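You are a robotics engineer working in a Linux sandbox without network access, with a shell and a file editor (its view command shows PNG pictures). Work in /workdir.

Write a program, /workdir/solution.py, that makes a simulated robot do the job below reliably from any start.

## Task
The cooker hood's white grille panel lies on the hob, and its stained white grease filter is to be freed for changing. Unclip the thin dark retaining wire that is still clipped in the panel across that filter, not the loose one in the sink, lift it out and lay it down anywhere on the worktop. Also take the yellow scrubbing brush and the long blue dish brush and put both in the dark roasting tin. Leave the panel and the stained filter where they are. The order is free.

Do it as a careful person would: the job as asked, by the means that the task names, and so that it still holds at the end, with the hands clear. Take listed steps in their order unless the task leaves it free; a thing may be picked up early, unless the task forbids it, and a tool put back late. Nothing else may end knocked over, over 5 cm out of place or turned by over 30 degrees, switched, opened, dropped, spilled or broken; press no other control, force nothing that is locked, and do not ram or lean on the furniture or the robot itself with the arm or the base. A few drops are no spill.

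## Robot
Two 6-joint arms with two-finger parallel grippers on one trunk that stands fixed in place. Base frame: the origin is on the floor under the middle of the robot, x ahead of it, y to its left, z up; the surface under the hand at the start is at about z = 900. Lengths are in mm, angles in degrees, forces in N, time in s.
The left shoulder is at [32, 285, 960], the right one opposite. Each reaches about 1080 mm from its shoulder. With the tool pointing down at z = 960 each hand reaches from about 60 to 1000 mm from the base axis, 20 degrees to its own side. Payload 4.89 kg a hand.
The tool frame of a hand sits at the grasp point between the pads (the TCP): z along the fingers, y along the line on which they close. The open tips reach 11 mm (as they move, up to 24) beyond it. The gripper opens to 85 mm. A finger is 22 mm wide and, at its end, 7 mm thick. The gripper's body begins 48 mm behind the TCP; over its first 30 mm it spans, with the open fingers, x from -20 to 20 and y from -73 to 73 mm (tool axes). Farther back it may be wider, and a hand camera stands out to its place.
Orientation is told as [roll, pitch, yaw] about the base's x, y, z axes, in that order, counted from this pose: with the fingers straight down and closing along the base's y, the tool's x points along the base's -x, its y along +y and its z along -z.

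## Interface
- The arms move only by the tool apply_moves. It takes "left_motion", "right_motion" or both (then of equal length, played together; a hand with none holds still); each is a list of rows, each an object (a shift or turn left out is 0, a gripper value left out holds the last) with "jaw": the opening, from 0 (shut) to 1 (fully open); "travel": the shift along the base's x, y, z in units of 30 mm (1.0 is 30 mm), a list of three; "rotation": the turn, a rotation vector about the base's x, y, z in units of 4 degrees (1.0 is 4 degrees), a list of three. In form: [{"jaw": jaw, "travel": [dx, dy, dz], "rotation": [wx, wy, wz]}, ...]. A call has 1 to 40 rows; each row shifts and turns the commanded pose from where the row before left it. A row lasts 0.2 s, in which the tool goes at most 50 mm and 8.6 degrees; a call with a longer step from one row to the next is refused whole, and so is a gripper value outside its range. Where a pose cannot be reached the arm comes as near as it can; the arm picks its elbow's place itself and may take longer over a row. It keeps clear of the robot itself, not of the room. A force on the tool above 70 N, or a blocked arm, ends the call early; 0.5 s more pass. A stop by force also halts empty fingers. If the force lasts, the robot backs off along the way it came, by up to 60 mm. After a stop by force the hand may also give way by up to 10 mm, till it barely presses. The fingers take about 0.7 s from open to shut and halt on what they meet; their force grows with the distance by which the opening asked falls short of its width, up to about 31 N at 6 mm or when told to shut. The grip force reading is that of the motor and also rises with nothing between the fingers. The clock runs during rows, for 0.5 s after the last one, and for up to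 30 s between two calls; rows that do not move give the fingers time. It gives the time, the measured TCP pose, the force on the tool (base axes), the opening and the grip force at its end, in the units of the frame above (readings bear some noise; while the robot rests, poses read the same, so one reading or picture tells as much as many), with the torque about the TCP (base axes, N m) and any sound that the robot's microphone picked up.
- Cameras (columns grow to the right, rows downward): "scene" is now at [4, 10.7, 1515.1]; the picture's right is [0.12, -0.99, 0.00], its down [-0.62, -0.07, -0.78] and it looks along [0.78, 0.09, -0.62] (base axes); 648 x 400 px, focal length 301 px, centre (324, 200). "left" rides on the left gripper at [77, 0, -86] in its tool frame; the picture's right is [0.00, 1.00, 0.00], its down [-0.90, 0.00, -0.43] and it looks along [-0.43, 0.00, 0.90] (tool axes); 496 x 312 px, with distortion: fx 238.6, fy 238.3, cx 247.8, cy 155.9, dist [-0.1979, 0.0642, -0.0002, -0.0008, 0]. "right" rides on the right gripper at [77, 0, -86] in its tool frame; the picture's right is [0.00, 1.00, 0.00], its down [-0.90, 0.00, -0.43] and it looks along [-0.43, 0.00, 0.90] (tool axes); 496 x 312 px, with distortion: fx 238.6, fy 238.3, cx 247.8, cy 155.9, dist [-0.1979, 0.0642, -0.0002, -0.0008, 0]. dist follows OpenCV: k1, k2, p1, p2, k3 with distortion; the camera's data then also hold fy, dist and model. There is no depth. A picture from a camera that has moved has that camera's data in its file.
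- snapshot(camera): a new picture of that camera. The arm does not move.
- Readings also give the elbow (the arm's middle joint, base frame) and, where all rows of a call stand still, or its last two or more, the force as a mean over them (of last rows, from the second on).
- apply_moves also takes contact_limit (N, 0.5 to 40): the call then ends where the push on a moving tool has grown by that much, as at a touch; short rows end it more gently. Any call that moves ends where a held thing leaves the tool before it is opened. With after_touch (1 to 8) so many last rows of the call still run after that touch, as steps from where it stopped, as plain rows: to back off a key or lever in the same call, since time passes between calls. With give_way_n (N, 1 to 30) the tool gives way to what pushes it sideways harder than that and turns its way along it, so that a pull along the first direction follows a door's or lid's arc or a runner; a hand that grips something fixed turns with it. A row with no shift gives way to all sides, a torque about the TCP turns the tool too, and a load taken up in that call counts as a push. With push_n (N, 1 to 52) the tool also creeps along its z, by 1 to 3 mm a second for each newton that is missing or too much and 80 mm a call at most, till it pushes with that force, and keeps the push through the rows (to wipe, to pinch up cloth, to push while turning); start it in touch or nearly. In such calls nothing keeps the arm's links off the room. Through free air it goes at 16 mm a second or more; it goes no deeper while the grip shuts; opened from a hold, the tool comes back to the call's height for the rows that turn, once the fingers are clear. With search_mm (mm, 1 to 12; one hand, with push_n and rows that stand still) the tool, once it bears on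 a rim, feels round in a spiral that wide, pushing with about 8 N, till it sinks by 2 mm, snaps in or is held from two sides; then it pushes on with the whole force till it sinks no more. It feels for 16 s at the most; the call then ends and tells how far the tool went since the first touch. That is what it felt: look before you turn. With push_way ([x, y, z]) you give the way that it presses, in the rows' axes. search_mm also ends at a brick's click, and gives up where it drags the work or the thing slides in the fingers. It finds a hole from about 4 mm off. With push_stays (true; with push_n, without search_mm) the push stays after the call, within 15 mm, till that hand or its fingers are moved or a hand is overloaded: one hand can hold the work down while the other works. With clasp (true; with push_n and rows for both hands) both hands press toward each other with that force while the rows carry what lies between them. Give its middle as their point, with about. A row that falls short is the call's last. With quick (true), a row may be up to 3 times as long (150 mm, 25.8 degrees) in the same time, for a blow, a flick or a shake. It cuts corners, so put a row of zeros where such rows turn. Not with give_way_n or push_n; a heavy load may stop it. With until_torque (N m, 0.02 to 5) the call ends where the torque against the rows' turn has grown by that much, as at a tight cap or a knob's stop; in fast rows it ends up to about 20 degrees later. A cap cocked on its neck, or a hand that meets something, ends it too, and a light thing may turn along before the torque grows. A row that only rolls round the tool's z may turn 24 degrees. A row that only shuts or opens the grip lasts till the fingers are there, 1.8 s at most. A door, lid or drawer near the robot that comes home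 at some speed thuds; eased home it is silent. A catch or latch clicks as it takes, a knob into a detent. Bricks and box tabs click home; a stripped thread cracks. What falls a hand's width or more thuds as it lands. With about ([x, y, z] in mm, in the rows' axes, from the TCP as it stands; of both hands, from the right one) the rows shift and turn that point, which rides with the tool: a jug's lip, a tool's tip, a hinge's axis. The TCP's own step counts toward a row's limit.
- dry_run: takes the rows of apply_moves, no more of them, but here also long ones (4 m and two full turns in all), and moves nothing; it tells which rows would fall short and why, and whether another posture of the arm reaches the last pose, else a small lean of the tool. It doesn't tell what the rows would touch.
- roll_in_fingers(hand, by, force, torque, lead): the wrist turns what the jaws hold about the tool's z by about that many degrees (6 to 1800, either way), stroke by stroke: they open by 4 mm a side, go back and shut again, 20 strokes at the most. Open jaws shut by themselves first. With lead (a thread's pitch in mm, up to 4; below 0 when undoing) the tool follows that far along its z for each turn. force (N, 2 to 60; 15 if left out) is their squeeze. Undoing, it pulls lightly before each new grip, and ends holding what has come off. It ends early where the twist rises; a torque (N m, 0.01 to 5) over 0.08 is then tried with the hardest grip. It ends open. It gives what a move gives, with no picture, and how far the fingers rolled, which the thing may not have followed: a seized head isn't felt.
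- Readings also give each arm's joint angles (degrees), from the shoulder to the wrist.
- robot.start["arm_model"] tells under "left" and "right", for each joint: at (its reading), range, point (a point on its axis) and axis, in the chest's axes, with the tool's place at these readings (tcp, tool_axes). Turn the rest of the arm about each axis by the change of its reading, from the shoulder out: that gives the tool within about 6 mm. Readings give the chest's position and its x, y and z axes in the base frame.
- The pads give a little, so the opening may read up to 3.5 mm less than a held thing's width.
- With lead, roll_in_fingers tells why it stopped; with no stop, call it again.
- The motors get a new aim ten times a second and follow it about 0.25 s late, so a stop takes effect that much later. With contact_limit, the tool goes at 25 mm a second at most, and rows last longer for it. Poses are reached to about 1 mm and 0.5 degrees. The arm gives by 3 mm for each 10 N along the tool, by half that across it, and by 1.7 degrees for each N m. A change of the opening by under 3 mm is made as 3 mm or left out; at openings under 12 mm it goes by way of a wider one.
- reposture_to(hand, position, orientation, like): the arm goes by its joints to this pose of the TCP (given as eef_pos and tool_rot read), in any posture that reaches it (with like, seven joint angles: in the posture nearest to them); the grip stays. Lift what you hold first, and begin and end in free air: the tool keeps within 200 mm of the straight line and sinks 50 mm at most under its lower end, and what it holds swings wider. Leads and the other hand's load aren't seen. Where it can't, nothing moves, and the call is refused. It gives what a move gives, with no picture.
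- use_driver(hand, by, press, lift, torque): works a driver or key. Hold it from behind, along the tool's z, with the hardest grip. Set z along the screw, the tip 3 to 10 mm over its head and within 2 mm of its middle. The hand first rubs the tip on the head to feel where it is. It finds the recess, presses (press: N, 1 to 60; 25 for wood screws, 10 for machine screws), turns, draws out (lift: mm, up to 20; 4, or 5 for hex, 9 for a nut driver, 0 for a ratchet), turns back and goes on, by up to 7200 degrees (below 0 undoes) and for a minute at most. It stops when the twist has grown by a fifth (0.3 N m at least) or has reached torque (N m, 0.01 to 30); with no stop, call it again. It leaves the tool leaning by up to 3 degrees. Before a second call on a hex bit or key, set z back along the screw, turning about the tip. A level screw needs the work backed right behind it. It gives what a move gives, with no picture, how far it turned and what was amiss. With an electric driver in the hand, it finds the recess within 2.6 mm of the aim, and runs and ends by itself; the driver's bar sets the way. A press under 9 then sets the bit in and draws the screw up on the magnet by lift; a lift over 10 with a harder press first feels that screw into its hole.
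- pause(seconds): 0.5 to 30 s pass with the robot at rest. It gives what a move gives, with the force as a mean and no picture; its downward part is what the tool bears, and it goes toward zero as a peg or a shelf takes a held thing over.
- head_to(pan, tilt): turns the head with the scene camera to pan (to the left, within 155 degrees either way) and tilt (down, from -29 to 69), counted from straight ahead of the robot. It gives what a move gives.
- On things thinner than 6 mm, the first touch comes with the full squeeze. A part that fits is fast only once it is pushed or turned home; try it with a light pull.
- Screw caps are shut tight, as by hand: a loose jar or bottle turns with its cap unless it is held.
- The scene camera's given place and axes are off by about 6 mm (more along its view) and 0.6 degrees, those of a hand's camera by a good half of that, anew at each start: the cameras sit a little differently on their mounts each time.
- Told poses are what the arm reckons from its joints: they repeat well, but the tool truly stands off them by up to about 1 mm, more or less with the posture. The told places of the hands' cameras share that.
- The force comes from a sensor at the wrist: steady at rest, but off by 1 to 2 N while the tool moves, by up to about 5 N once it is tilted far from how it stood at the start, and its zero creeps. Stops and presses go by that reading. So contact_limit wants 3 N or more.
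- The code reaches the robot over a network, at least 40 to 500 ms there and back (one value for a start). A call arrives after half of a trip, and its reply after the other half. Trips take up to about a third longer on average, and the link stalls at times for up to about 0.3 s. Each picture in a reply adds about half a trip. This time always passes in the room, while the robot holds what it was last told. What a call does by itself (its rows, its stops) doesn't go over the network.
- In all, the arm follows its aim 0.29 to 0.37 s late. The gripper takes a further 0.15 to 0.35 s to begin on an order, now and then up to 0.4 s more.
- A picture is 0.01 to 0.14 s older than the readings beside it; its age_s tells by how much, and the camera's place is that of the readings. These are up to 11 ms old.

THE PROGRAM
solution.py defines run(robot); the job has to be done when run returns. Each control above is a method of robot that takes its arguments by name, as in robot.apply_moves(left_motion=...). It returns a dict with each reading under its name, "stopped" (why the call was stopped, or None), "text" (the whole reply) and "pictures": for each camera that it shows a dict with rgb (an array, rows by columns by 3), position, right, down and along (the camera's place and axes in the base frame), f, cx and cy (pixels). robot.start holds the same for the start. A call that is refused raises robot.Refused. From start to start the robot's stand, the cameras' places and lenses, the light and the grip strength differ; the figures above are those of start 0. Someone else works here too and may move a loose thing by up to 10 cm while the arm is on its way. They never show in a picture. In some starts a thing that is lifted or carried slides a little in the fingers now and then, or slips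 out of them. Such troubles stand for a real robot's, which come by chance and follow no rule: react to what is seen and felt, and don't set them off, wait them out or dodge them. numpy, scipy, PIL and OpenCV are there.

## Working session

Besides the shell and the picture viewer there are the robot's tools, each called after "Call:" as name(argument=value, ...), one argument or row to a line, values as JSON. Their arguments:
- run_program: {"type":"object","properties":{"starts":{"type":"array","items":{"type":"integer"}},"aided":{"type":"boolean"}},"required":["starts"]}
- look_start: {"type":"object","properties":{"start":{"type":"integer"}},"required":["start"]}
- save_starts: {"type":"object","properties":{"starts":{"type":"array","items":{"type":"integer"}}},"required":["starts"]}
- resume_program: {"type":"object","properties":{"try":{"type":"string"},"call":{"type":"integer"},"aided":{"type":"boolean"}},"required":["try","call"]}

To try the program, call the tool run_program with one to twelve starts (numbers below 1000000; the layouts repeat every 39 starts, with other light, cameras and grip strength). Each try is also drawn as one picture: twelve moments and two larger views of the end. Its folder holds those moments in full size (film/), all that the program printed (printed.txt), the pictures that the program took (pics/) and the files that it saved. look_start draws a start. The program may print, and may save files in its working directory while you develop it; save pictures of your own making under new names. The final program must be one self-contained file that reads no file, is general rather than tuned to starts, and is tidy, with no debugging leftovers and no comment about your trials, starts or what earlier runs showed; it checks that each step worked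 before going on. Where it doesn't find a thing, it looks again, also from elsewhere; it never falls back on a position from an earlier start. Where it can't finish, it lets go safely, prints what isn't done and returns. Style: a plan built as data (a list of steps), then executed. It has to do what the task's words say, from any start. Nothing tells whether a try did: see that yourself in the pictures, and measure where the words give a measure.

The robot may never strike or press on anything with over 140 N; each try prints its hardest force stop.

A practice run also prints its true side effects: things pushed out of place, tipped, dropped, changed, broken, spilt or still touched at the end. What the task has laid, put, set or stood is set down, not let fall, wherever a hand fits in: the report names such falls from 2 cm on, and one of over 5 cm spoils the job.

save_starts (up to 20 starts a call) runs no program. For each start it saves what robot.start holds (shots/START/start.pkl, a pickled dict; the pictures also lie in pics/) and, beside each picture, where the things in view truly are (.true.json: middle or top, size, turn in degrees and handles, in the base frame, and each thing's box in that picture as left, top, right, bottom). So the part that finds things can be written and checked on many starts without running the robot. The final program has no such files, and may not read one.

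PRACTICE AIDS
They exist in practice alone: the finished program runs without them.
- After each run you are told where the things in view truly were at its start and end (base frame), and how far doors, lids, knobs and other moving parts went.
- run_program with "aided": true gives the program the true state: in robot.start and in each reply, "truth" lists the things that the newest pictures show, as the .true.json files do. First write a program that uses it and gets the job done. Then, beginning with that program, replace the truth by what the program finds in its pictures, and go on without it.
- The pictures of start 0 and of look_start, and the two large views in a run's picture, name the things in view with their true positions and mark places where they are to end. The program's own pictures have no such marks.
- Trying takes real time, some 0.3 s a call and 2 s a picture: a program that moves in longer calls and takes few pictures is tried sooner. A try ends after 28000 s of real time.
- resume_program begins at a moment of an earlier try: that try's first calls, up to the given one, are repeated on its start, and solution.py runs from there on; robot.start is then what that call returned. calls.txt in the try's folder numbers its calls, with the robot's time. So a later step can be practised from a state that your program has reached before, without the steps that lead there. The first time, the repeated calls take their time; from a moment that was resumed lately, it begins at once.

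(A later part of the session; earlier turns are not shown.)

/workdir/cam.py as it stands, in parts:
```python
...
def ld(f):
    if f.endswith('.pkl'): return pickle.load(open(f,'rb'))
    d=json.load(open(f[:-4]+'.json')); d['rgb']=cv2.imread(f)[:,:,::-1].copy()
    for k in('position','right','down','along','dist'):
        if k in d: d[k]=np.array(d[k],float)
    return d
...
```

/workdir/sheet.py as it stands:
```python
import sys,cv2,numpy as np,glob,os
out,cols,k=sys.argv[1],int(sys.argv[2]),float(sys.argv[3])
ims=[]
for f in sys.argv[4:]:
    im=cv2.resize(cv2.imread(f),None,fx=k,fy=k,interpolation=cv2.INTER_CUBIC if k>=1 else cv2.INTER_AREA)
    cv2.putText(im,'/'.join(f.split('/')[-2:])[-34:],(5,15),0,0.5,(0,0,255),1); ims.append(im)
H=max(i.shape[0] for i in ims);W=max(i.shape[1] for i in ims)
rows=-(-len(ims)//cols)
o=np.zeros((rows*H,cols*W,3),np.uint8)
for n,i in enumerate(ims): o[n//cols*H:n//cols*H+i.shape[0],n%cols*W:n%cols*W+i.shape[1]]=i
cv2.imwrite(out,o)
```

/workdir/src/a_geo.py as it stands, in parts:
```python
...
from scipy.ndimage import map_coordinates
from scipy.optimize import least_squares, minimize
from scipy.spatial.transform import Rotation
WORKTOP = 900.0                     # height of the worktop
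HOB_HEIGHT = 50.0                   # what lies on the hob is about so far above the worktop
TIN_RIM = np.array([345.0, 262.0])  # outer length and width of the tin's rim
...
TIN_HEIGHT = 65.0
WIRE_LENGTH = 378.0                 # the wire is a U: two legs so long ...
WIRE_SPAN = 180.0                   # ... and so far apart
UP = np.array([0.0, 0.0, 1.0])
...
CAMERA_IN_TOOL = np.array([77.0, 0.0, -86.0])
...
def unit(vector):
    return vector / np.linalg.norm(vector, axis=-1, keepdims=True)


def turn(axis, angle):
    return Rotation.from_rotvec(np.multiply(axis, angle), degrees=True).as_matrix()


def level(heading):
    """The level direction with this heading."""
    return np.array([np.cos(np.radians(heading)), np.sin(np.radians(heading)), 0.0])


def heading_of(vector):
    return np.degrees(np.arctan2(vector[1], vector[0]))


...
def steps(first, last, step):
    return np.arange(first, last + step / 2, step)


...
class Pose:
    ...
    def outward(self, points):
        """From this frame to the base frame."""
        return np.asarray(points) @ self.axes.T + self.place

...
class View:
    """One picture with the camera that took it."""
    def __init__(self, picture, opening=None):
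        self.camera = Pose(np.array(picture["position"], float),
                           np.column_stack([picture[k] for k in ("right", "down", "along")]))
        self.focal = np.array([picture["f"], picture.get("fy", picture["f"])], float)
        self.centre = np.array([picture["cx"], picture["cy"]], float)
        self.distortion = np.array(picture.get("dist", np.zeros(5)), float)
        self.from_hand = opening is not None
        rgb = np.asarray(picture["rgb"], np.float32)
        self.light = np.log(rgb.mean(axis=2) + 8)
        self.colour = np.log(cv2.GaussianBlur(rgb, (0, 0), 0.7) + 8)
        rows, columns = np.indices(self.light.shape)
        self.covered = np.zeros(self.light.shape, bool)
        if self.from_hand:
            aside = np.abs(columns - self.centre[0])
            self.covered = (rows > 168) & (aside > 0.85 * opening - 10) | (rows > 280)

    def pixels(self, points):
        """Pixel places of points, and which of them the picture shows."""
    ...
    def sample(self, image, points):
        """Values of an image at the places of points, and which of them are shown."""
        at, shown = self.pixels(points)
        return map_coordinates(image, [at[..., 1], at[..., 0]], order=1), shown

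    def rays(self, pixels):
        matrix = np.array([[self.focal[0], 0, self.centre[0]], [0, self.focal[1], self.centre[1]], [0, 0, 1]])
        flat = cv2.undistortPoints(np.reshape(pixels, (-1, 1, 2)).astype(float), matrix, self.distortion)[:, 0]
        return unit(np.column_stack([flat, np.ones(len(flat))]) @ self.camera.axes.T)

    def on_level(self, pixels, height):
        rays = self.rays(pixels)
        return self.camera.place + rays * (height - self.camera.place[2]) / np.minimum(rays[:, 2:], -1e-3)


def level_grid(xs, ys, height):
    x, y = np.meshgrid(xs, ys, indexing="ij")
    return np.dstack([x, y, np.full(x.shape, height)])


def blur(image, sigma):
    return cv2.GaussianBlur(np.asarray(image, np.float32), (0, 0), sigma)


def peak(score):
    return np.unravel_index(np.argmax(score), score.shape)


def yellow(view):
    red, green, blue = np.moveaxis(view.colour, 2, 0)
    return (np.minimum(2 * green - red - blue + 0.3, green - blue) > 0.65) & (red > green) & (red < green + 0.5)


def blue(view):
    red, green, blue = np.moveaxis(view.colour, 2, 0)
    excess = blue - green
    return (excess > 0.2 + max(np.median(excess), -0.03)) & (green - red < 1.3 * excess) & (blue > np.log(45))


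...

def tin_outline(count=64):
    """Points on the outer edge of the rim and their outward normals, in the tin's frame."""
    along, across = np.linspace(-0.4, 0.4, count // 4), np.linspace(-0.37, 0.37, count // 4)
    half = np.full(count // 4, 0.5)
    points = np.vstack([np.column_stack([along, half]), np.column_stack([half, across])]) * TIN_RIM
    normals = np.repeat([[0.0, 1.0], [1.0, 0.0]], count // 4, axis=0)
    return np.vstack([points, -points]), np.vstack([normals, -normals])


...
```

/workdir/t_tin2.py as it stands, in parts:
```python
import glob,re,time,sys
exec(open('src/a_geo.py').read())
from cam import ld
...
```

```bash
cd /workdir; python3 - <<'E'
s=open('src/a_geo.py').read()
i=s.index('def tin_outline'); s=s[:i]+'''def tin_outline():
    """Places along the rim's outer edge in the tin's frame, each with the heading of its normal."""
    x, y = TIN_RIM / 2
    quarter = [(x, 25, 0), (x, 75, 0), (x - 11, y - 11, 45), (x - 11, y - 11, 45),
               (120, y, 90), (72, y, 90), (24, y, 90)]
    return [(np.array([a * px, b * py]), a * b * normal)
            for px, py, normal in quarter for a in (1, -1) for b in (1, -1)]


def straight_edges(light, heading):
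    """How clearly each place of a picture lies on a straight edge that faces this heading (0 to 1)."""
    across, along, _ = np.moveaxis(level_grid(steps(-12, 12, 1), steps(-12, 12, 1), 0) @ turn(UP, heading), 2, 0)
    kernel = across * np.exp(-across ** 2 / 2.5 - along ** 2 / 40)
    return np.tanh(np.abs(cv2.filter2D(light, -1, kernel / kernel.clip(0).sum())) / SAT)


def find_tin(view, near=None, reach=140.0):
    """The tin's pose (origin in the middle of its foot, x along its length): a rounded rectangle of
    edges at rim height round a dark, plain inside."""
    cell, pad = 3.0, 76
    low, high = ((380, -550), (950, 650)) if near is None else (near[:2] - reach, near[:2] + reach)
    grid = level_grid(*[steps(a - pad * cell, b + pad * cell, cell) for a, b in zip(low, high)], WORKTOP + TIN_HEIGHT)
    light, shown = view.sample(view.light, grid)
    brushes = cv2.dilate((yellow(view) | blue(view)).astype(np.float32), np.ones((7, 7)))
    shown &= view.sample(brushes, grid)[0] < 0.5
    shown = cv2.erode(shown.astype(np.uint8), np.ones((5, 5))) > 0
    edges = {heading: blur(straight_edges(light, heading), BL) * shown for heading in range(0, 180, 3)}
    busy = blur(np.max(list(edges.values()), axis=0), 8)
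    dark = np.clip(np.median(light[shown]) - blur(light, 3), -0.3, 0.3) * shown
    inside = WD * dark - WB * busy
    filling = level_grid(steps(-100, 100, 50), steps(-80, 80, 53), 0)[..., :2].reshape(-1, 2)
    best = (-np.inf,)
    ALL=[]
    for heading in edges:
        def mean_at(layers):
            corners = [np.round(turn(UP, heading)[:2, :2] @ point / cell).astype(int) + pad for point, _ in layers]
            return sum(layer[i:i - 2 * pad, j:j - 2 * pad] for (i, j), (_, layer) in zip(corners, layers)) / len(layers)
        score = mean_at([(point, edges[(heading + normal) % 180]) for point, normal in tin_outline()]) \\
            + mean_at([(point, inside) for point in filling])
        ALL.append(score)
        if score.max() > best[0]:
            i, j = peak(score)
            best = (score.max(), grid[pad + i, pad + j] * [1, 1, 0] + WORKTOP * UP, turn(UP, heading))
    find_tin.all=np.array(ALL),grid[pad:-pad,pad:-pad,:2]
    return Pose(*best[1:]) if best[0] > 0.2 else None
'''
open('src/a_geo.py','w').write(s)
E
cat > t_tin.py <<'E'
import glob,re,time,sys
exec(open('src/a_geo.py').read())
from cam import ld
np.set_printoptions(precision=2,suppress=True,linewidth=150)
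LAY='ABCABCABCABCABCABCABCBCBCBCBCBCBCBCCCCC'; O={'A':(0,0),'B':(50,50),'C':(0,50)}
FS=sorted(glob.glob('shots/*/pics/000_scene.png'))[::2]+sorted(glob.glob('runs/01[02]*/pics/*_scene.png'))[::4]+['runs/010_start0/pics/084_scene.png']
for SAT,BL,WD,WB in((.1,.8,.6,.5),(.1,.8,.6,1),(.2,.8,.6,.5),(.06,.8,.6,.5),(.1,1.3,.6,.5),(.1,.8,1.2,.5)):
  a=[];t=time.time()
  for f in FS:
    s=int(re.search(r'(?:shots/|start)(\d+)',f)[1]); T=find_tin(View(ld(f))); M,g=find_tin.all
    d=np.linalg.norm(g-O[LAY[s]]-(505,150),axis=2)
    a.append((M[28:33][:,d<25].max(),max(M[:,d>35].max(),M[:26].max(),M[35:].max()),M[:,d>200].max()))
  a=np.array(a); print(SAT,BL,WD,WB,'true',np.percentile(a[:,0],[0,50]),'far',np.percentile(a[:,2],[50,100]),'margin',np.percentile(a[:,0]-a[:,1],[0,10,50]),np.percentile(a[:,0]-a[:,2],[0,10,50]),round((time.time()-t)/len(FS),2))
E
python3 t_tin.py
```

```text
0.1 0.8 0.6 0.5 true [0.75 0.85] far [0.65 0.75] margin [0.03 0.08 0.12] [0.12 0.16 0.2 ] 0.69
0.1 0.8 0.6 1 true [0.51 0.64] far [0.48 0.6 ] margin [0.02 0.07 0.12] [0.07 0.1  0.17] 0.68
0.2 0.8 0.6 0.5 true [0.71 0.82] far [0.58 0.68] margin [0.12 0.17 0.2 ] [0.16 0.19 0.23] 0.69
0.06 0.8 0.6 0.5 true [0.73 0.82] far [0.68 0.78] margin [-0.01  0.03  0.06] [0.07 0.1  0.14] 0.69
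0.1 1.3 0.6 0.5 true [0.73 0.83] far [0.63 0.74] margin [0.03 0.09 0.12] [0.12 0.15 0.19] 0.68
0.1 0.8 1.2 0.5 true [0.85 1.01] far [0.82 0.93] margin [0.03 0.08 0.12] [0.08 0.11 0.19] 0.7
```

```bash
cd /workdir; sed -i 's/^for SAT,BL,WD,WB in.*/for SAT,BL,WD,WB in((.3,.8,.6,.5),(.2,.8,.3,.5),(.3,.8,.3,.5),(.3,.8,.3,.2),(.3,.8,.3,.9),(.45,.8,.3,.5),(.25,.8,.4,.4)):/' t_tin.py; python3 t_tin.py
```

```text
0.3 0.8 0.6 0.5 true [0.65 0.76] far [0.53 0.61] margin [0.13 0.17 0.2 ] [0.16 0.18 0.22] 0.68
0.2 0.8 0.3 0.5 true [0.66 0.74] far [0.54 0.59] margin [0.12 0.17 0.19] [0.14 0.18 0.21] 0.71
0.3 0.8 0.3 0.5 true [0.6  0.67] far [0.49 0.52] margin [0.12 0.14 0.19] [0.12 0.14 0.19] 0.72
0.3 0.8 0.3 0.2 true [0.66 0.73] far [0.52 0.58] margin [0.13 0.16 0.2 ] [0.15 0.17 0.21] 0.73
0.3 0.8 0.3 0.9 true [0.52 0.6 ] far [0.44 0.49] margin [0.08 0.12 0.16] [0.08 0.12 0.16] 0.71
0.45 0.8 0.3 0.5 true [0.51 0.58] far [0.43 0.46] margin [0.09 0.1  0.15] [0.09 0.1  0.15] 0.72
0.25 0.8 0.4 0.4 true [0.67 0.75] far [0.52 0.6 ] margin [0.13 0.17 0.2 ] [0.17 0.19 0.23] 0.74
```

```bash
cd /workdir; python3 - <<'E'
s=open('src/a_geo.py').read()
s=s.replace("/ SAT)","/ 0.25)").replace(", BL) * shown",", 0.8) * shown").replace("WD * dark - WB * busy","0.45 * dark - 0.4 * busy").replace("    ALL=[]\n","").replace("        ALL.append(score)\n","")
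s=s.replace("    find_tin.all=np.array(ALL),grid[pad:-pad,pad:-pad,:2]\n","    note('tin score', best[0], best[1])\n").replace("best[0] > 0.2 else","best[0] > 0.45 else").replace("import least_squares, minimize","import least_squares")
open('src/a_geo.py','w').write(s)
E
cat > src/b_brush.py <<'E'


# ---------------------------------------------------------------- the brushes

def beads(knots, lanes=(-1, 1), gap=8.0):
    """Balls (x, y, z, radius) strung along knots (x, half width, z, radius), in lanes side by side."""
    knots = np.array(knots, float)
    way = np.r_[0, np.cumsum(np.linalg.norm(np.diff(knots[:, :3], axis=0), axis=1))]
    at = np.linspace(0, way[-1], int(way[-1] / gap) + 2)
    string = np.column_stack([np.interp(at, way, column) for column in knots.T])
    return np.vstack([string * [1, lane, 1, 1] for lane in lanes])


def ring(x, z, radius, ball):
    return np.array([[*(radius * level(a) + [x, 0, z]), ball] for a in steps(0, 330, 30)])


@dataclass(frozen=True)
class Grip:
    """A way to hold a brush, in its own frame."""
    at: tuple           # the point that is to lie between the pads
    across: tuple       # the line on which the fingers close
    width: float        # of what they close on
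    skew: float         # how far they may be turned from that line
    cost: float = 0.0


@dataclass(frozen=True, eq=False)
class Brush:
    """A brush's shape as balls. Its frame: x along it, z up from what its bristles stand on."""
    name: str
    colour: Callable
    body: np.ndarray
    bristles: np.ndarray
    grips: tuple
    lane: float         # its preferred place across the tin, away from the robot

    def balls(self, pose):
        balls = np.vstack([self.body, self.bristles])
        return np.column_stack([pose.outward(balls[:, :3]), balls[:, 3]])

    def foot(self, pose):
        balls = self.balls(pose)
        return (balls[:, 2] - balls[:, 3]).min()

    def middle(self, pose):
        return pose.outward(self.body[:, :3].mean(axis=0))


DISH_BRUSH = Brush(
    "dish brush", blue,
    np.vstack([ring(-99, 25, 15.5, 6),
               beads([(-95, 5, 30, 5), (-64, 3.5, 32, 5), (-34, 2.5, 30, 5.5), (6, 4, 23, 5.5), (46, 7, 15, 6),
                      (81, 6, 11, 6.5), (118, 3, 8, 7)])]),
    ring(-99, 9, 16, 9),
    (Grip((-18, 0, 27), (0, 1, 0), 18, 90), Grip((2, 0, 23), (0, 1, 0), 19, 90, 8),
     Grip((-40, 0, 30), (0, 1, 0), 17, 90, 8), Grip((30, 0, 18), (0, 1, 0), 24, 90, 25),
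     Grip((-62, 0, 32), (0, 1, 0), 18, 90, 25)),
    52.0)

SCRUBBING_BRUSH = Brush(
    "scrubbing brush", yellow,
    np.vstack([beads([(-77, 14, 27, 6), (-72, 18, 27, 6), (-30, 21, 27, 6), (10, 24, 27, 6), (35, 25, 27, 6),
                      (55, 19, 27, 6), (74, 0, 27, 6)], (-1, 0, 1)),
               beads([(-67, 3, 35, 6), (-67, 4, 60, 6.5), (-52, 5.5, 74, 7), (32, 5.5, 74, 7), (46, 4, 60, 6.5),
                      (46, 3, 35, 6)])]),
    beads([(-68, 14, 10, 10), (35, 20, 10, 10), (66, 0, 10, 10)], gap=15),
    (Grip((-8, 0, 74), (0, 1, 0), 26, 28), Grip((-30, 0, 74), (0, 1, 0), 26, 28, 15),
     Grip((14, 0, 74), (0, 1, 0), 26, 28, 15), Grip((-8, 0, 74), (0, 0, 1), 16, 35, 10),
     Grip((-8, 12, 17), (0, 0, 1), 34, 35, 20), Grip((-8, -12, 17), (0, 0, 1), 34, 35, 20)),
    -45.0)


def spot_brush(brush, view, around, reach):
    """Roughly where a brush lies: the densest patch of its colour within reach of some given places."""
    grid = level_grid(steps(300, 1200, 5), steps(-750, 900, 5), WORKTOP + HOB_HEIGHT + 10)
    patch, shown = view.sample(brush.colour(view).astype(np.float32), grid)
    shown &= np.min([np.linalg.norm((grid - place)[..., :2], axis=2) for place in around], axis=0) < reach
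    density = blur(patch * shown, 10)
    if density.max() < 0.04:
        return None
    close = np.linalg.norm(grid - grid[peak(density)], axis=2) < 170
    return np.average(grid[close], axis=0, weights=(patch * shown)[close])


class Outline:
    """What one picture shows of a brush that lies near a given place."""

    def __init__(self, brush, view, near):
        self.view = view
        patch = cv2.morphologyEx(brush.colour(view).astype(np.uint8), cv2.MORPH_CLOSE, np.ones((3, 3)))
        parts = []
        for part in cv2.findContours(patch, cv2.RETR_EXTERNAL, cv2.CHAIN_APPROX_NONE)[0]:
            miss = np.linalg.norm(np.cross(view.rays(part), near - view.camera.place), axis=1)
            if cv2.contourArea(part) > 25 and miss.min() < 130 and np.median(miss) < 190:
                parts.append(part)
        border = np.vstack(parts + [np.zeros((0, 1, 2), int)])[:, 0]
        self.seen = len(border) > 50
        if not self.seen:
            return
        self.rays = view.rays(border[np.linspace(0, len(border) - 1, 90).astype(int)])
        room = cv2.drawContours(np.zeros_like(patch), parts, -1, 1, -1) | yellow(view) | blue(view) | view.covered
        room = cv2.morphologyEx(room, cv2.MORPH_CLOSE, np.ones((5, 5)))
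        self.depth = cv2.distanceTransform(room, cv2.DIST_L2, 5) - cv2.distanceTransform(1 - room, cv2.DIST_L2, 5)

    def misfit(self, centres, radii):
        """How far the outline sticks out of the balls, and the balls out of the outline."""
        offsets = centres - self.view.camera.place
        square = (offsets ** 2).sum(axis=1)
        uncovered = (np.sqrt(np.abs(square - (self.rays @ offsets.T) ** 2)) - radii).min(axis=1)
        depth, shown = self.view.sample(self.depth, centres)
        outside = (radii - depth * np.sqrt(square) / self.view.focal[0]) * shown
        return np.maximum(np.r_[uncovered, outside], 0)


def fit_brush(brush, views, near, guess=None):
    """The pose in which a brush best matches its outlines in the views, or None if none matches."""
    outlines = [outline for outline in (Outline(brush, view, near) for view in views) if outline.seen]
    if len(outlines) < len(views):
        return None
    middle = brush.body[:, :3].mean(axis=0)

    def moved(pose, change):
        axes = turn(change[3:], 0.5) @ pose.axes
        return Pose(brush.middle(pose) + change[:3] - axes @ middle, axes)

    def misfits(pose):
        return [outline.misfit(pose.outward(brush.body[:, :3]), brush.body[:, 3]) for outline in outlines]

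    def settle(pose, scale, rounds):
        fit = least_squares(lambda x: np.concatenate(misfits(moved(pose, x - 100)) + [0.03 * (x - 100)]),
                            np.full(6, 100.0), loss="cauchy", f_scale=scale, diff_step=1e-3, max_nfev=rounds)
        return fit.cost, moved(pose, fit.x - 100)

    guesses = [guess] if guess else []
    if not guesses:
        view = outlines[0].view
        points = view.on_level(view.pixels(view.camera.place + 100 * outlines[0].rays)[0], near[2])
        lengthwise = heading_of(np.linalg.svd(points - points.mean(axis=0))[2][0])
        for heading in (lengthwise, lengthwise + 180):
            for roll in (0, 90, -90, 180):
                axes = turn(UP, heading) @ turn([1, 0, 0], roll)
                guesses.append(Pose(points.mean(axis=0) - axes @ middle, axes))
    rough = sorted((settle(pose, 8, 12) for pose in guesses), key=lambda result: result[0])
    _, pose = min((settle(pose, 2, 20) for _, pose in rough[:3]), key=lambda result: result[0])
    worst = max(np.minimum(misfit, 10).mean() for misfit in misfits(pose))
    note('fit', brush.name, worst, brush.middle(pose), Rotation.from_matrix(pose.axes).as_euler('xyz', degrees=True), brush.foot(pose))
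    return pose if worst < 1.6 else None
E
cat > dev.py <<'E'
import numpy as np,cv2,glob,re,time,sys,json
np.set_printoptions(precision=1,suppress=True,linewidth=150)
def note(*a): print('  ',*[round(float(x),2) if isinstance(x,(float,np.floating)) else x for x in a])
for f in sorted(glob.glob('/workdir/src/[a-y]_*.py')): exec(compile(open(f).read(),f,'exec'))
from cam import ld
LAY='ABCABCABCABCABCABCABCBCBCBCBCBCBCBCCCCC'; OFF={'A':(0,0,0),'B':(50,50,0),'C':(0,50,0)}
def overlay(p,v,balls,col=(0,0,255),k=2,im=None):
    if im is None: im=cv2.resize(p['rgb'][:,:,::-1],None,fx=k,fy=k,interpolation=cv2.INTER_CUBIC)
    at,_=v.pixels(balls[:,:3]); m=np.zeros(im.shape[:2],np.uint8)
    for a,b in zip(at,balls): cv2.circle(m,tuple(int(x) for x in ((a+.5)*k-.5)*16),int(16*k*b[3]*v.focal[0]/np.linalg.norm(b[:3]-v.camera.place)),1,-1,shift=4)
    cv2.drawContours(im,cv2.findContours(m,cv2.RETR_LIST,cv2.CHAIN_APPROX_NONE)[0],-1,col,1); return im
def tile(ims,cols,out='v/a.png'):
    H=max(i.shape[0] for i in ims);W=max(i.shape[1] for i in ims); o=np.zeros((-(-len(ims)//cols)*H,cols*W,3),np.uint8)
    for n,i in enumerate(ims): o[n//cols*H:n//cols*H+i.shape[0],n%cols*W:n%cols*W+i.shape[1]]=i
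    cv2.imwrite(out,o)
E
cat > t_br.py <<'E'
exec(open('dev.py').read())
ims=[]
for d in sorted(glob.glob('runs/01[02]_*')):
    s=int(d.split('start')[1]); o=np.array(OFF[LAY[s]]); print(d,o)
    sc=View(ld(d+'/pics/000_scene.png'))
    for br,ids in((DISH_BRUSH,(7,8)),(SCRUBBING_BRUSH,(7,14))):
        near=spot_brush(br,sc,[np.array([860,-50,0])+o,np.array([505,150,0])+o],450)
        ps=[ld(f'{d}/s_{i:02d}_right.pkl') for i in ids]; vs=[View(p,42) for p in ps]
        t=time.time(); P=fit_brush(br,vs,near); print('     near',near-o,round(time.time()-t,1))
        if P and s in(0,4): ims+=[overlay(p,v,br.balls(P)[:len(br.body)],k=1) for p,v in zip(ps,vs)]
tile(ims,4)
E
python3 t_br.py
```

```text
runs/010_start0 [0 0 0]
   fit dish brush 0.19 [ 917.3 -227.8  990.1] [  3.7 -10.   88.1] 949.77
     near [ 974.3 -278.8  960. ] 0.2
   fit scrubbing brush 0.45 [ 837.1 -166.8  991.4] [0.3 1.1 0.1] 948.09
     near [ 883.3 -177.5  960. ] 0.3
runs/010_start1 [50 50  0]
   fit dish brush 0.5 [ 956.6 -168.7 1008.2] [124.6  -4.1  84.7] 981.18
     near [ 991.3 -271.5  960. ] 0.2
   fit scrubbing brush 0.0 [ 705.6 -129.8 1210.9] [  92.    -6.6 -153.8] 1179.81
     near [ 895.4 -184.7  960. ] 0.2
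runs/012_start2 [ 0 50  0]
   fit dish brush 0.18 [ 919.2 -177.   984.2] [ 2.4 -8.3 87.8] 947.09
     near [ 972.2 -257.2  960. ] 0.2
   fit scrubbing brush 0.41 [ 836.  -119.8  987.8] [ 0.6 -0.1  0.1] 945.53
     near [ 882.3 -165.9  960. ] 0.2
runs/012_start3 [0 0 0]
   fit dish brush 0.21 [ 916.4 -225.1  993.4] [ 6.7 -9.2 87.2] 954.15
     near [ 985.6 -261.2  960. ] 0.2
   fit scrubbing brush 0.47 [ 841.6 -168.3  990.1] [-0.3  1.8 -0. ] 945.95
     near [ 894.4 -175.5  960. ] 0.2
runs/012_start4 [50 50  0]
   fit dish brush 0.27 [ 969.9 -177.7  985.2] [ 3.2 -7.5 87.2] 949.31
     near [ 959.6 -253.5  960. ] 0.2
   fit scrubbing brush 0.37 [ 878.6 -118.8  996.6] [ 0.6 -1.   0.4] 953.4
     near [ 866.1 -175.3  960. ] 0.2
runs/012_start5 [ 0 50  0]
   fit dish brush 0.51 [ 913.4 -170.8 1001.2] [140.   -1.8  85. ] 979.95
     near [ 953.4 -253.5  960. ] 0.2
   fit scrubbing brush 3.61 [ 875.3 -111.7  928.3] [154.4 -20.4  -8.9] 875.78
     near [ 858.4 -178.9  960. ] 0.2
runs/012_start6 [0 0 0]
   fit dish brush 0.19 [ 917.3 -220.4  986.2] [ 4.5 -6.6 86.9] 951.88
     near [1011.7 -148.   960. ] 0.2
   fit scrubbing brush 0.49 [ 833.8 -171.3  990.4] [1.1 0.2 0.3] 947.88
     near [ 903.6 -164.1  960. ] 0.2
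runs/012_start7 [50 50  0]
   fit dish brush 0.54 [ 966.9 -172.5  991.7] [10.4 -8.  86.6] 953.93
     near [ 971.1 -264.2  960. ] 0.2
   fit scrubbing brush 0.36 [ 891.9 -117.7  989.9] [0.7 0.6 0.5] 947.26
     near [ 877.2 -173.3  960. ] 0.3
runs/012_start8 [ 0 50  0]
   fit dish brush 0.16 [ 913.9 -172.7  984.8] [ 5.  -8.5 87.5] 947.08
     near [ 968.3 -252.1  960. ] 0.2
   fit scrubbing brush 0.83 [ 825.4 -123.2  988. ] [ 0.2  0.6 -0.5] 945.34
     near [ 873.6 -179.2  960. ] 0.3
runs/012_start9 [0 0 0]
   fit dish brush 0.14 [ 918.6 -226.8  986. ] [ 4.1 -8.2 87.7] 948.82
     near [ 952.3 -264.   960. ] 0.2
   fit scrubbing brush 0.44 [ 832.2 -168.5  994.1] [1.2 0.2 0.3] 951.59
     near [ 863.8 -169.1  960. ] 0.2
```

View /workdir/v/a.png

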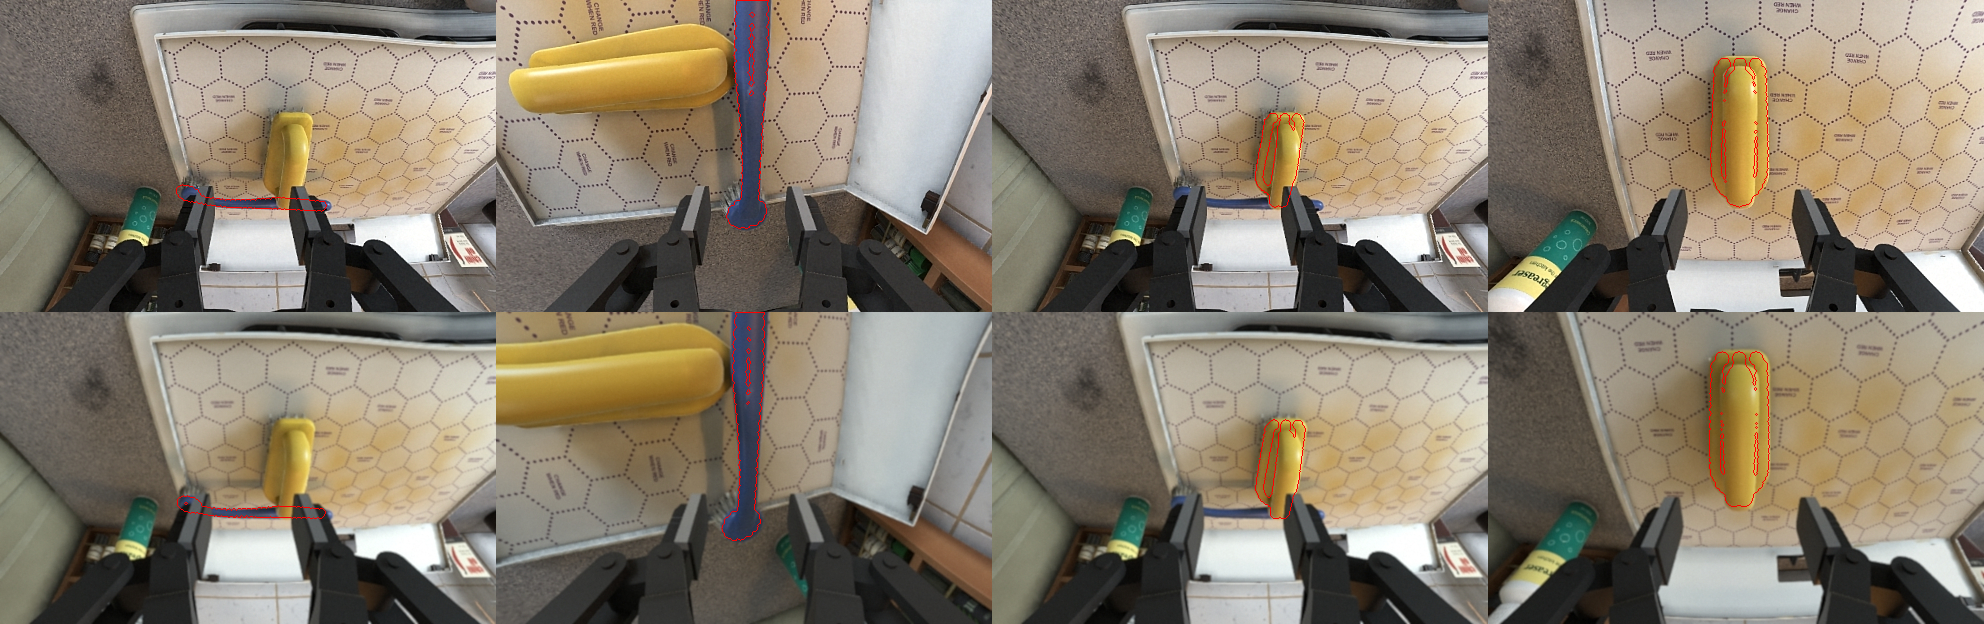

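```bash
cd /workdir; cat > src/c_wire.py <<'E'


# ---------------------------------------------------------------- the wire

def thin_line(view, points, direction):
    """How much darker than both its sides (0 to 1) a line through the points is, and which are shown."""
    sight = points - view.camera.place
    gap = 1.2 + 1.8 * np.linalg.norm(sight, axis=-1, keepdims=True) / view.focal[0]
    aside = gap * unit(np.cross(direction, sight))
    middle, shown = view.sample(view.fine, points)
    sides = np.minimum(view.sample(view.fine, points + aside)[0], view.sample(view.fine, points - aside)[0])
    return np.clip((sides - middle) / 0.3, -0.5, 1) * shown, shown


def line_score(views, starts, ends, count=40):
    """How well straight lines between starts and ends match a thin dark line in all the views."""
    starts, ends = np.broadcast_arrays(starts, ends)
    direction = (ends - starts)[..., None, :]
    points = starts[..., None, :] + np.linspace(0, 1, count)[:, None] * direction
    found = [thin_line(view, points, direction) for view in views]
    return np.mean([dark.sum(axis=-1) / np.maximum(shown.sum(axis=-1), count / 2) for dark, shown in found], axis=0)


def line_candidates(view, near, reach, count=8):
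    """The ends of the clearest 200 mm stretches of thin dark line in a view, laid at the height of near."""
    cell = 1.5
    span = steps(-reach, reach, cell)
    light, shown = view.sample(view.fine, level_grid(span, span, 0) + near)
    flat = np.where(shown, light, np.nan).astype(np.float32)
    found = []
    for heading in range(180):
        middle = (len(span) - 1) / 2
        turned = cv2.warpAffine(flat, cv2.getRotationMatrix2D((middle, middle), -heading, 1), flat.shape,
                                borderValue=np.nan)
        dark = np.minimum(np.roll(turned, 3, axis=1), np.roll(turned, -3, axis=1)) - turned
        score = cv2.blur(np.nan_to_num(np.clip(dark / 0.3, -0.5, 1)), (1, int(200 / cell)))
        for _ in range(3):
            i, j = peak(score)
            found.append((score[i, j], near + turn(UP, heading) @ [span[i], span[j], 0], level(heading)))
            score[:, max(j - 6, 0):j + 7] = -1
    lines = []
    for _, place, direction in sorted(found, key=lambda line: -line[0]):
        if all(np.linalg.norm(np.cross(place - other, along)) > 15 or abs(direction @ along) < 0.95
               for other, along in lines):
            lines.append((place, direction))
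    return [np.array([place - 100 * direction, place + 100 * direction]) for place, direction in lines[:count]]


def lift_line(views, ends):
    """Of all lines in space that the first view shows as this one, the one that the other views show too."""
    eye = views[0].camera.place
    heights = steps(WORKTOP - 8, WORKTOP + 110, 1.5)[:, None]
    first, last = [eye + (end - eye) * (heights - eye[2]) / (end[2] - eye[2]) for end in ends]
    score = line_score(views[1:], first[:, None], last[None], 24) - np.abs(heights - heights.T) / 400
    i, j = peak(score)
    return np.array([first[i], last[j]])


def trim_line(views, ends, reach, step):
    """A line with its ends moved sideways to where it matches the views best."""
    shifts = steps(-reach, reach, step)[:, None] * unit(np.cross(UP, ends[1] - ends[0]))
    score = blur(line_score(views, (ends[0] + shifts)[:, None], (ends[1] + shifts)[None]), 0.5 / step)
    i, j = peak(score)
    return np.array([ends[0] + shifts[i], ends[1] + shifts[j]]), score[i, j]


def find_wire(views, near, reach=330.0):
    """The wire's pose (origin in its middle, x along its legs, y from leg to leg), or None."""
    best = (0.0, None)
    for ends in line_candidates(views[0], near, reach):
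        ends, clear = trim_line(views, lift_line(views, ends), 2, 0.5)
        if clear <= best[0]:
            continue
        along = unit(ends[1] - ends[0])
        across = unit(np.cross(UP, along))
        rolls = np.radians(np.r_[steps(-40, 40, 0.3), steps(140, 220, 0.3)])[:, None]
        ways = np.cos(rolls) * across + np.sin(rolls) * np.cross(along, across)
        spans = (WIRE_SPAN + steps(-4, 4, 1))[:, None, None] * ways
        span = spans[peak(line_score(views, ends[0] + spans, ends[1] + spans, 24))]
        legs = [ends, trim_line(views, ends + span, 3, 0.5)[0]]
        way = steps(-380, 380, 4)[:, None]
        found = [thin_line(view, leg.mean(axis=0) + way * unit(leg[1] - leg[0]), along)
                 for leg in legs for view in views]
        evidence = sum(dark - 0.4 * clear * shown for dark, shown in found)
        evidence = np.convolve(evidence, np.ones(int(WIRE_LENGTH / 4)), "same")
        slide = way[evidence >= evidence.max() - 0.5].mean()
        halves = [slide + np.array([[-0.45], [0.45]]) * WIRE_LENGTH] * 2
        score = min(line_score(views, *(leg.mean(axis=0) + half * unit(leg[1] - leg[0])))
                    for leg, half in zip(legs, halves))
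        if score > best[0]:
            axes = np.column_stack([along, unit(span), np.cross(along, unit(span))])
            best = (score, Pose(np.mean(legs, axis=(0, 1)) + slide * along, axes))
    note('wire', best[0], best[1] and best[1].place, best[1] and Rotation.from_matrix(best[1].axes).as_euler('xyz', degrees=True))
    return best[1] if best[0] > 0.25 else None


def finger_offset(view, tool, opening):
    """How far to the side the hand's camera shows the middle between the fingers, or None if unclear."""
    across = steps(-opening / 2 - 9, opening / 2 + 9, 0.25)
    pads = level_grid(steps(2, 18, 2), across, -11)[..., ::-1]
    profile = np.median(view.sample(view.light, tool.outward(pads))[0], axis=0)
    profile = cv2.morphologyEx(profile[None], cv2.MORPH_CLOSE, np.ones((1, 15)))
    rise = np.gradient(blur(profile, 2)[0])
    first, last = across[rise.argmax()], across[rise.argmin()]
    note('fingers', first, last, rise.max(), rise.min())
    if min(rise.max(), -rise.min()) < 0.04 or abs(last - first - opening) > 2.5:
        return None
    return (first + last) / 2
E
python3 - <<'E'
s=open('/workdir/src/a_geo.py').read()
s=s.replace("        self.colour = np.log(","        self.fine = blur(self.light, 0.6)\n        self.colour = np.log(")
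open('/workdir/src/a_geo.py','w').write(s)
E
cat > t_w.py <<'E'
exec(open('dev.py').read())
def toolof(v):
    a=np.radians(25.5); C=np.column_stack([[0,1,0],[-.9,0,-.43],[-.43,0,.9]]); C=unit(C.T).T
    R=v.camera.axes@C.T; return Pose(v.camera.place-R@CAMERA_IN_TOOL,R)
for d in sorted(glob.glob('runs/01[02]_*')):
    s=int(d.split('start')[1]); o=np.array(OFF[LAY[s]]); print(d,o)
    vs=[View(ld(f'{d}/s_{i:02d}_left.pkl'),15.3) for i in (0,1)]
    t=time.time(); W=find_wire(vs,np.array([860,50,950.])+o); t=time.time()-t
    T=toolof(vs[1]); k=finger_offset(vs[1],T,15.3)
    e,sc=trim_line(vs[1:],np.array([T.outward([90,0,39]),T.outward([0,0,39])]),8,.25)
    print('     ',W and W.place-o-(861,97,951),round(t,1),'tool',T.place-o,'off',k,'leg y',round(e[1,1]-o[1]-(k or 0),1),round(e[0,1]-o[1]-(k or 0),1),round(sc,2))
    vs=[View(ld(f'{d}/s_{i:02d}_left.pkl'),17) for i in (6,5)]
    W=find_wire(vs,np.array([510,650,901.])+o)
E
python3 t_w.py
```

```text
runs/010_start0 [0 0 0]
   wire 0.21 [865.8 279.1 968. ] [ 3.5 -2.3  0.3]
   fingers -6.65 7.85 0.09 -0.09
      None 1.7 tool [810.9 187.7 990.1] off 0.6000000000000014 leg y 187.2 186.3 0.91
   wire 0.36 [511.4 603.3 884.6] [-4.6  0.  90.1]
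runs/010_start1 [50 50  0]
   wire 0.26 [908.9 358.5 944.6] [-4.6 -0.4  0.1]
   fingers -9.4 7.35 0.1 -0.11
      [ -2.1 211.5  -6.4] 1.9 tool [773.9 187.3 990.1] off -1.0249999999999986 leg y 187.0 186.7 0.87
   wire 0.26 [563.9 631.9 890.9] [-0.7  0.  90.6]
runs/012_start2 [ 0 50  0]
   wire 0.33 [871.3 354.2 945.3] [-2.8 -4.3 -1.7]
   fingers -10.65 -15.4 0.1 -0.08
      [ 10.3 207.2  -5.7] 1.6 tool [824.  188.1 989.4] off None leg y 184.9 184.6 0.92
   wire 0.32 [494.7 612.7 951.1] [140.    0.   89.6]
runs/012_start3 [0 0 0]
   wire 0.28 [866.5  96.3 954.6] [179.3   0.4   0.2]
   fingers -11.4 4.35 0.12 -0.14
      [ 5.5 -0.7  3.6] 1.6 tool [810.1 187.1 989.8] off -3.5249999999999986 leg y 187.4 187.2 0.92
   wire 0.43 [516.2 577.1 884.6] [-4.6  0.  90.6]
runs/012_start4 [50 50  0]
   wire 0.23 [914.  145.9 949.6] [179.6   0.    0. ]
   fingers -7.65 8.35 0.11 -0.12
      None 1.7 tool [772.4 187.4 990.1] off 0.3500000000000014 leg y 186.7 186.5 0.87
   wire 0.3 [550.2 535.1 972.1] [-155.2   -0.    89.8]
runs/012_start5 [ 0 50  0]
   wire 0.29 [865.7 145.6 946.8] [-177.7   -0.9    0.5]
   fingers -7.9 7.35 0.13 -0.1
      [ 4.7 -1.4 -4.2] 1.6 tool [822.9 187.5 990.4] off -0.2749999999999986 leg y 187.9 186.5 0.9
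   wire 0.38 [509.1 578.3 901.4] [177.8   0.   89.9]
runs/012_start6 [0 0 0]
   wire 0.32 [862.6  94.2 962.4] [179.   -3.6  -0. ]
   fingers -10.4 5.6 0.12 -0.13
      [ 1.6 -2.8 11.4] 1.7 tool [809.7 185.9 990.5] off -2.3999999999999986 leg y 185.2 184.7 0.93
   wire 0.44 [513.7 610.3 886.5] [-3.4  0.  90.3]
runs/012_start7 [50 50  0]
   wire 0.25 [911.9 145.5 954.3] [-179.5    1.3    0.1]
   fingers -9.4 7.1 0.13 -0.12
      [ 0.9 -1.5  3.3] 1.6 tool [775.  187.3 989.8] off -1.1499999999999986 leg y 185.7 185.5 0.91
   wire 0.33 [559.4 600.  933.6] [-164.8   -1.1   89.8]
runs/012_start8 [ 0 50  0]
   wire 0.3 [866.6 143.8 952.3] [-178.3    0.     0.1]
   fingers -7.9 7.85 0.1 -0.11
      [ 5.6 -3.2  1.3] 1.9 tool [824.3 186.2 989.6] off -0.02499999999999858 leg y 186.0 185.4 0.93
   wire 0.39 [514.2 591.1 904.3] [-178.3    0.    89.6]
runs/012_start9 [0 0 0]
   wire 0.29 [857.9 306.3 946.2] [-5.5  0.   0.1]
   fingers -12.15 4.1 0.1 -0.1
      [ -3.1 209.3  -4.8] 1.8 tool [810.  187.7 990.4] off -4.024999999999999 leg y 187.5 187.4 0.9
   wire 0.35 [517.3 576.1 894.9] [178.7  -0.4  89.2]
```

```bash
cd /workdir; cat > t_sp.py <<'E'
exec(open('dev.py').read())
ims=[]
for s in (3,9,27,30,18,36,15,33):
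    p=ld(f'shots/{s}/pics/000_scene.png'); v=View(p)
    g=level_grid(steps(1100,200,-4),steps(1000,-500,-4),900)
    rgb=np.dstack([v.sample(p['rgb'][...,k].astype(np.float32),g)[0] for k in(2,1,0)]).astype(np.uint8)
    L,sh=v.sample(v.light,g); G=np.hypot(*np.gradient(blur(L,2)))
    ims+=[rgb,cv2.applyColorMap(np.clip(G/.06*255,0,255).astype(np.uint8),cv2.COLORMAP_TURBO)]
tile(ims,4)
E
python3 t_sp.py
```

```text
(no output)
```

View /workdir/v/a.png

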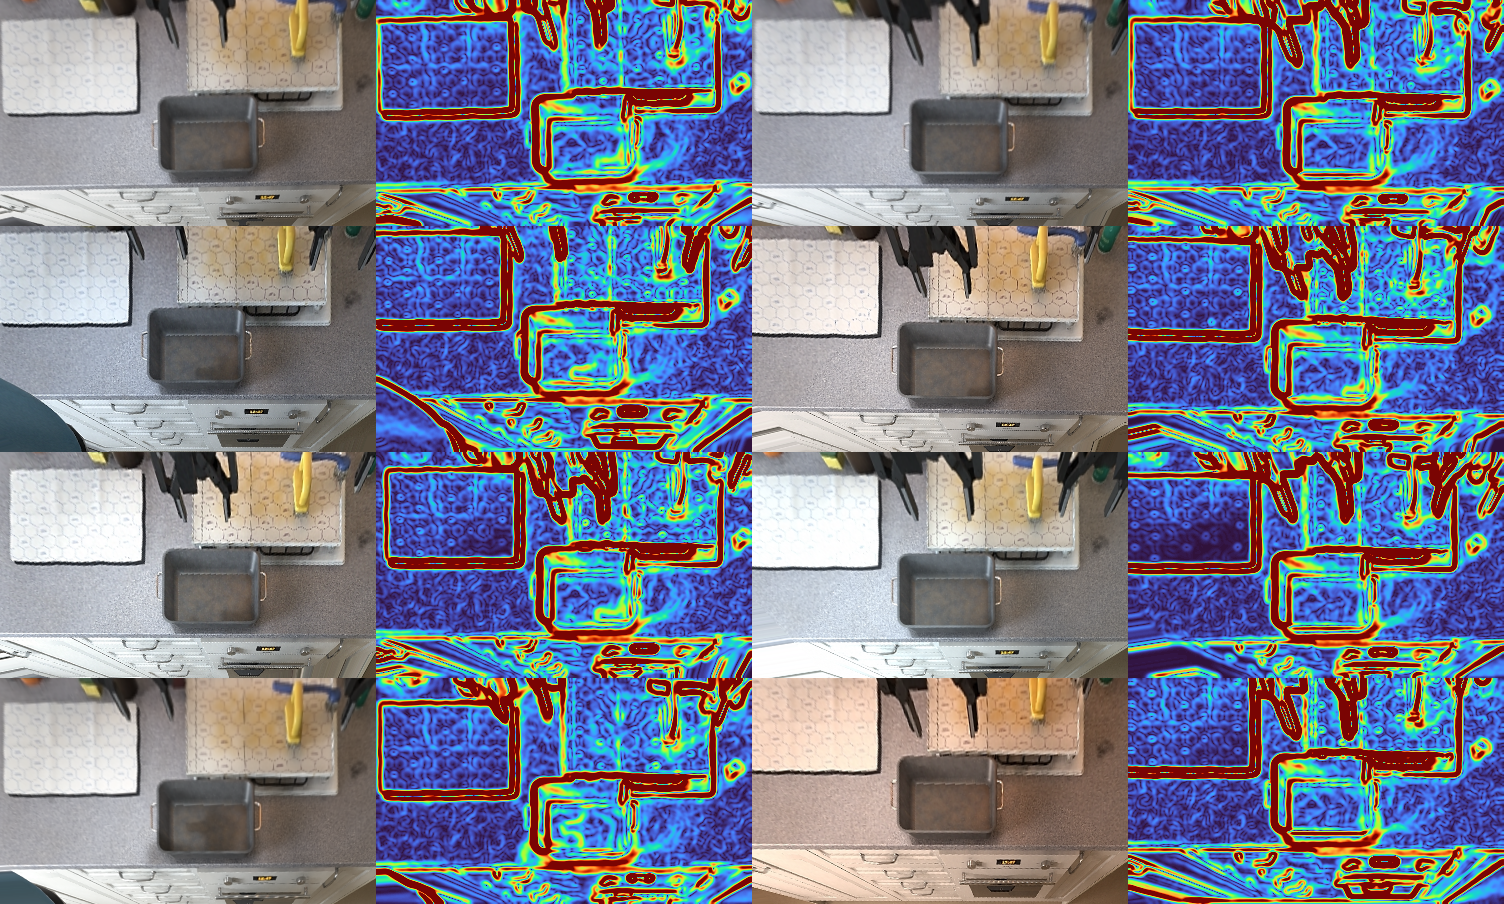

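```bash
cd /workdir; cat > t_col.py <<'E'
exec(open('dev.py').read())
np.set_printoptions(precision=2)
rows=[]
for s in range(39):
    o=np.array(OFF[LAY[s]]); v=View(ld(f'shots/{s}/pics/000_scene.png')); R,G,B=np.moveaxis(v.colour,2,0)
    D=Pose(np.array([917,-217,968.])+o,Rotation.from_euler('xyz',[4,-9,88],degrees=True).as_matrix()); S=Pose(np.array([837,-170,949.])+o,np.eye(3))
    def vals(P,br,f):
        at,_=v.pixels(br.balls(P)[:len(br.body),:3]); x0,y0=(at.min(0)-5).astype(int); x1,y1=(at.max(0)+5).astype(int)
        k=f[y0:y1,x0:x1]; m=k>=np.sort(k.ravel())[-int(120*(v.focal[0]/280)**2)]; return [np.median(a[y0:y1,x0:x1][m]) for a in(B-G,G-R,2*G-R-B)]
    n=[np.median(B-G),np.percentile(B-G,80),np.median(G-R),np.median(2*G-R-B)]
    a=spot_brush(DISH_BRUSH,v,[S.place],450); b=spot_brush(SCRUBBING_BRUSH,v,[S.place],450)
    rows.append(np.r_[s,n,vals(D,DISH_BRUSH,B-G),vals(S,SCRUBBING_BRUSH,np.minimum(2*G-R-B+.3,G-B)),a is None,b is None])
rows=np.array(rows); rows=rows[np.argsort(rows[:,1])]; print('s | med B-G, p80, G-R, 2G-R-B | dish B-G G-R 2G | scrub | missing'); print(rows[[0,1,2,3,4,5,12,19,26,34,35,36,37,38]]); print(rows[:,-2:].sum(0)); print(rows.min(0)); print(rows.max(0))
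E
python3 t_col.py; python3 sheet.py v/a.png 4 0.9 shots/33/pics/000_{scene,left,right}.png shots/32/pics/000_right.png shots/36/pics/000_{scene,left,right}.png shots/27/pics/000_right.png
```

```text
s | med B-G, p80, G-R, 2G-R-B | dish B-G G-R 2G | scrub | missing
[[33.   -0.14 -0.08 -0.17 -0.03  0.18 -0.08 -0.28 -0.95 -0.33  0.61  0.    0.  ]
 [20.   -0.07 -0.02 -0.09 -0.02  0.2  -0.04 -0.26 -0.85 -0.27  0.6   0.    0.  ]
 [29.   -0.06 -0.02 -0.1  -0.03  0.3   0.05 -0.25 -0.86 -0.28  0.61  0.    0.  ]
 [17.   -0.04 -0.01 -0.01  0.03  0.3   0.12 -0.19 -0.86 -0.2   0.67  0.    0.  ]
 [30.   -0.04 -0.   -0.06 -0.02  0.35  0.12 -0.24 -0.86 -0.25  0.62  0.    0.  ]
 [ 4.   -0.04  0.   -0.02  0.03  0.29  0.09 -0.21 -0.81 -0.2   0.63  0.    0.  ]
 [ 5.   -0.03  0.02 -0.02  0.    0.32  0.11 -0.23 -0.8  -0.2   0.62  0.    0.  ]
 [37.   -0.01  0.02 -0.01  0.    0.35  0.12 -0.23 -0.79 -0.2   0.61  0.    0.  ]
 [32.   -0.    0.04 -0.01  0.    0.36  0.14 -0.23 -0.8  -0.18  0.62  0.    0.  ]
 [ 0.    0.01  0.05  0.01 -0.    0.34  0.12 -0.21 -0.8  -0.18  0.63  0.    0.  ]
 [27.    0.01  0.06  0.01  0.01  0.32  0.11 -0.21 -0.79 -0.16  0.64  0.    0.  ]
 [13.    0.02  0.06  0.02  0.01  0.41  0.2  -0.21 -0.77 -0.16  0.62  0.    0.  ]
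 [34.    0.02  0.06  0.01 -0.01  0.4   0.18 -0.23 -0.77 -0.17  0.61  0.    0.  ]
 [26.    0.04  0.08  0.04 -0.    0.41  0.19 -0.22 -0.77 -0.15  0.63  0.    0.  ]]
[0. 0.]
[ 0.   -0.14 -0.08 -0.17 -0.03  0.18 -0.08 -0.28 -0.95 -0.33  0.57  0.    0.  ]
[38.    0.04  0.08  0.04  0.05  0.41  0.2  -0.17 -0.77 -0.13  0.67  0.    0.  ]
```

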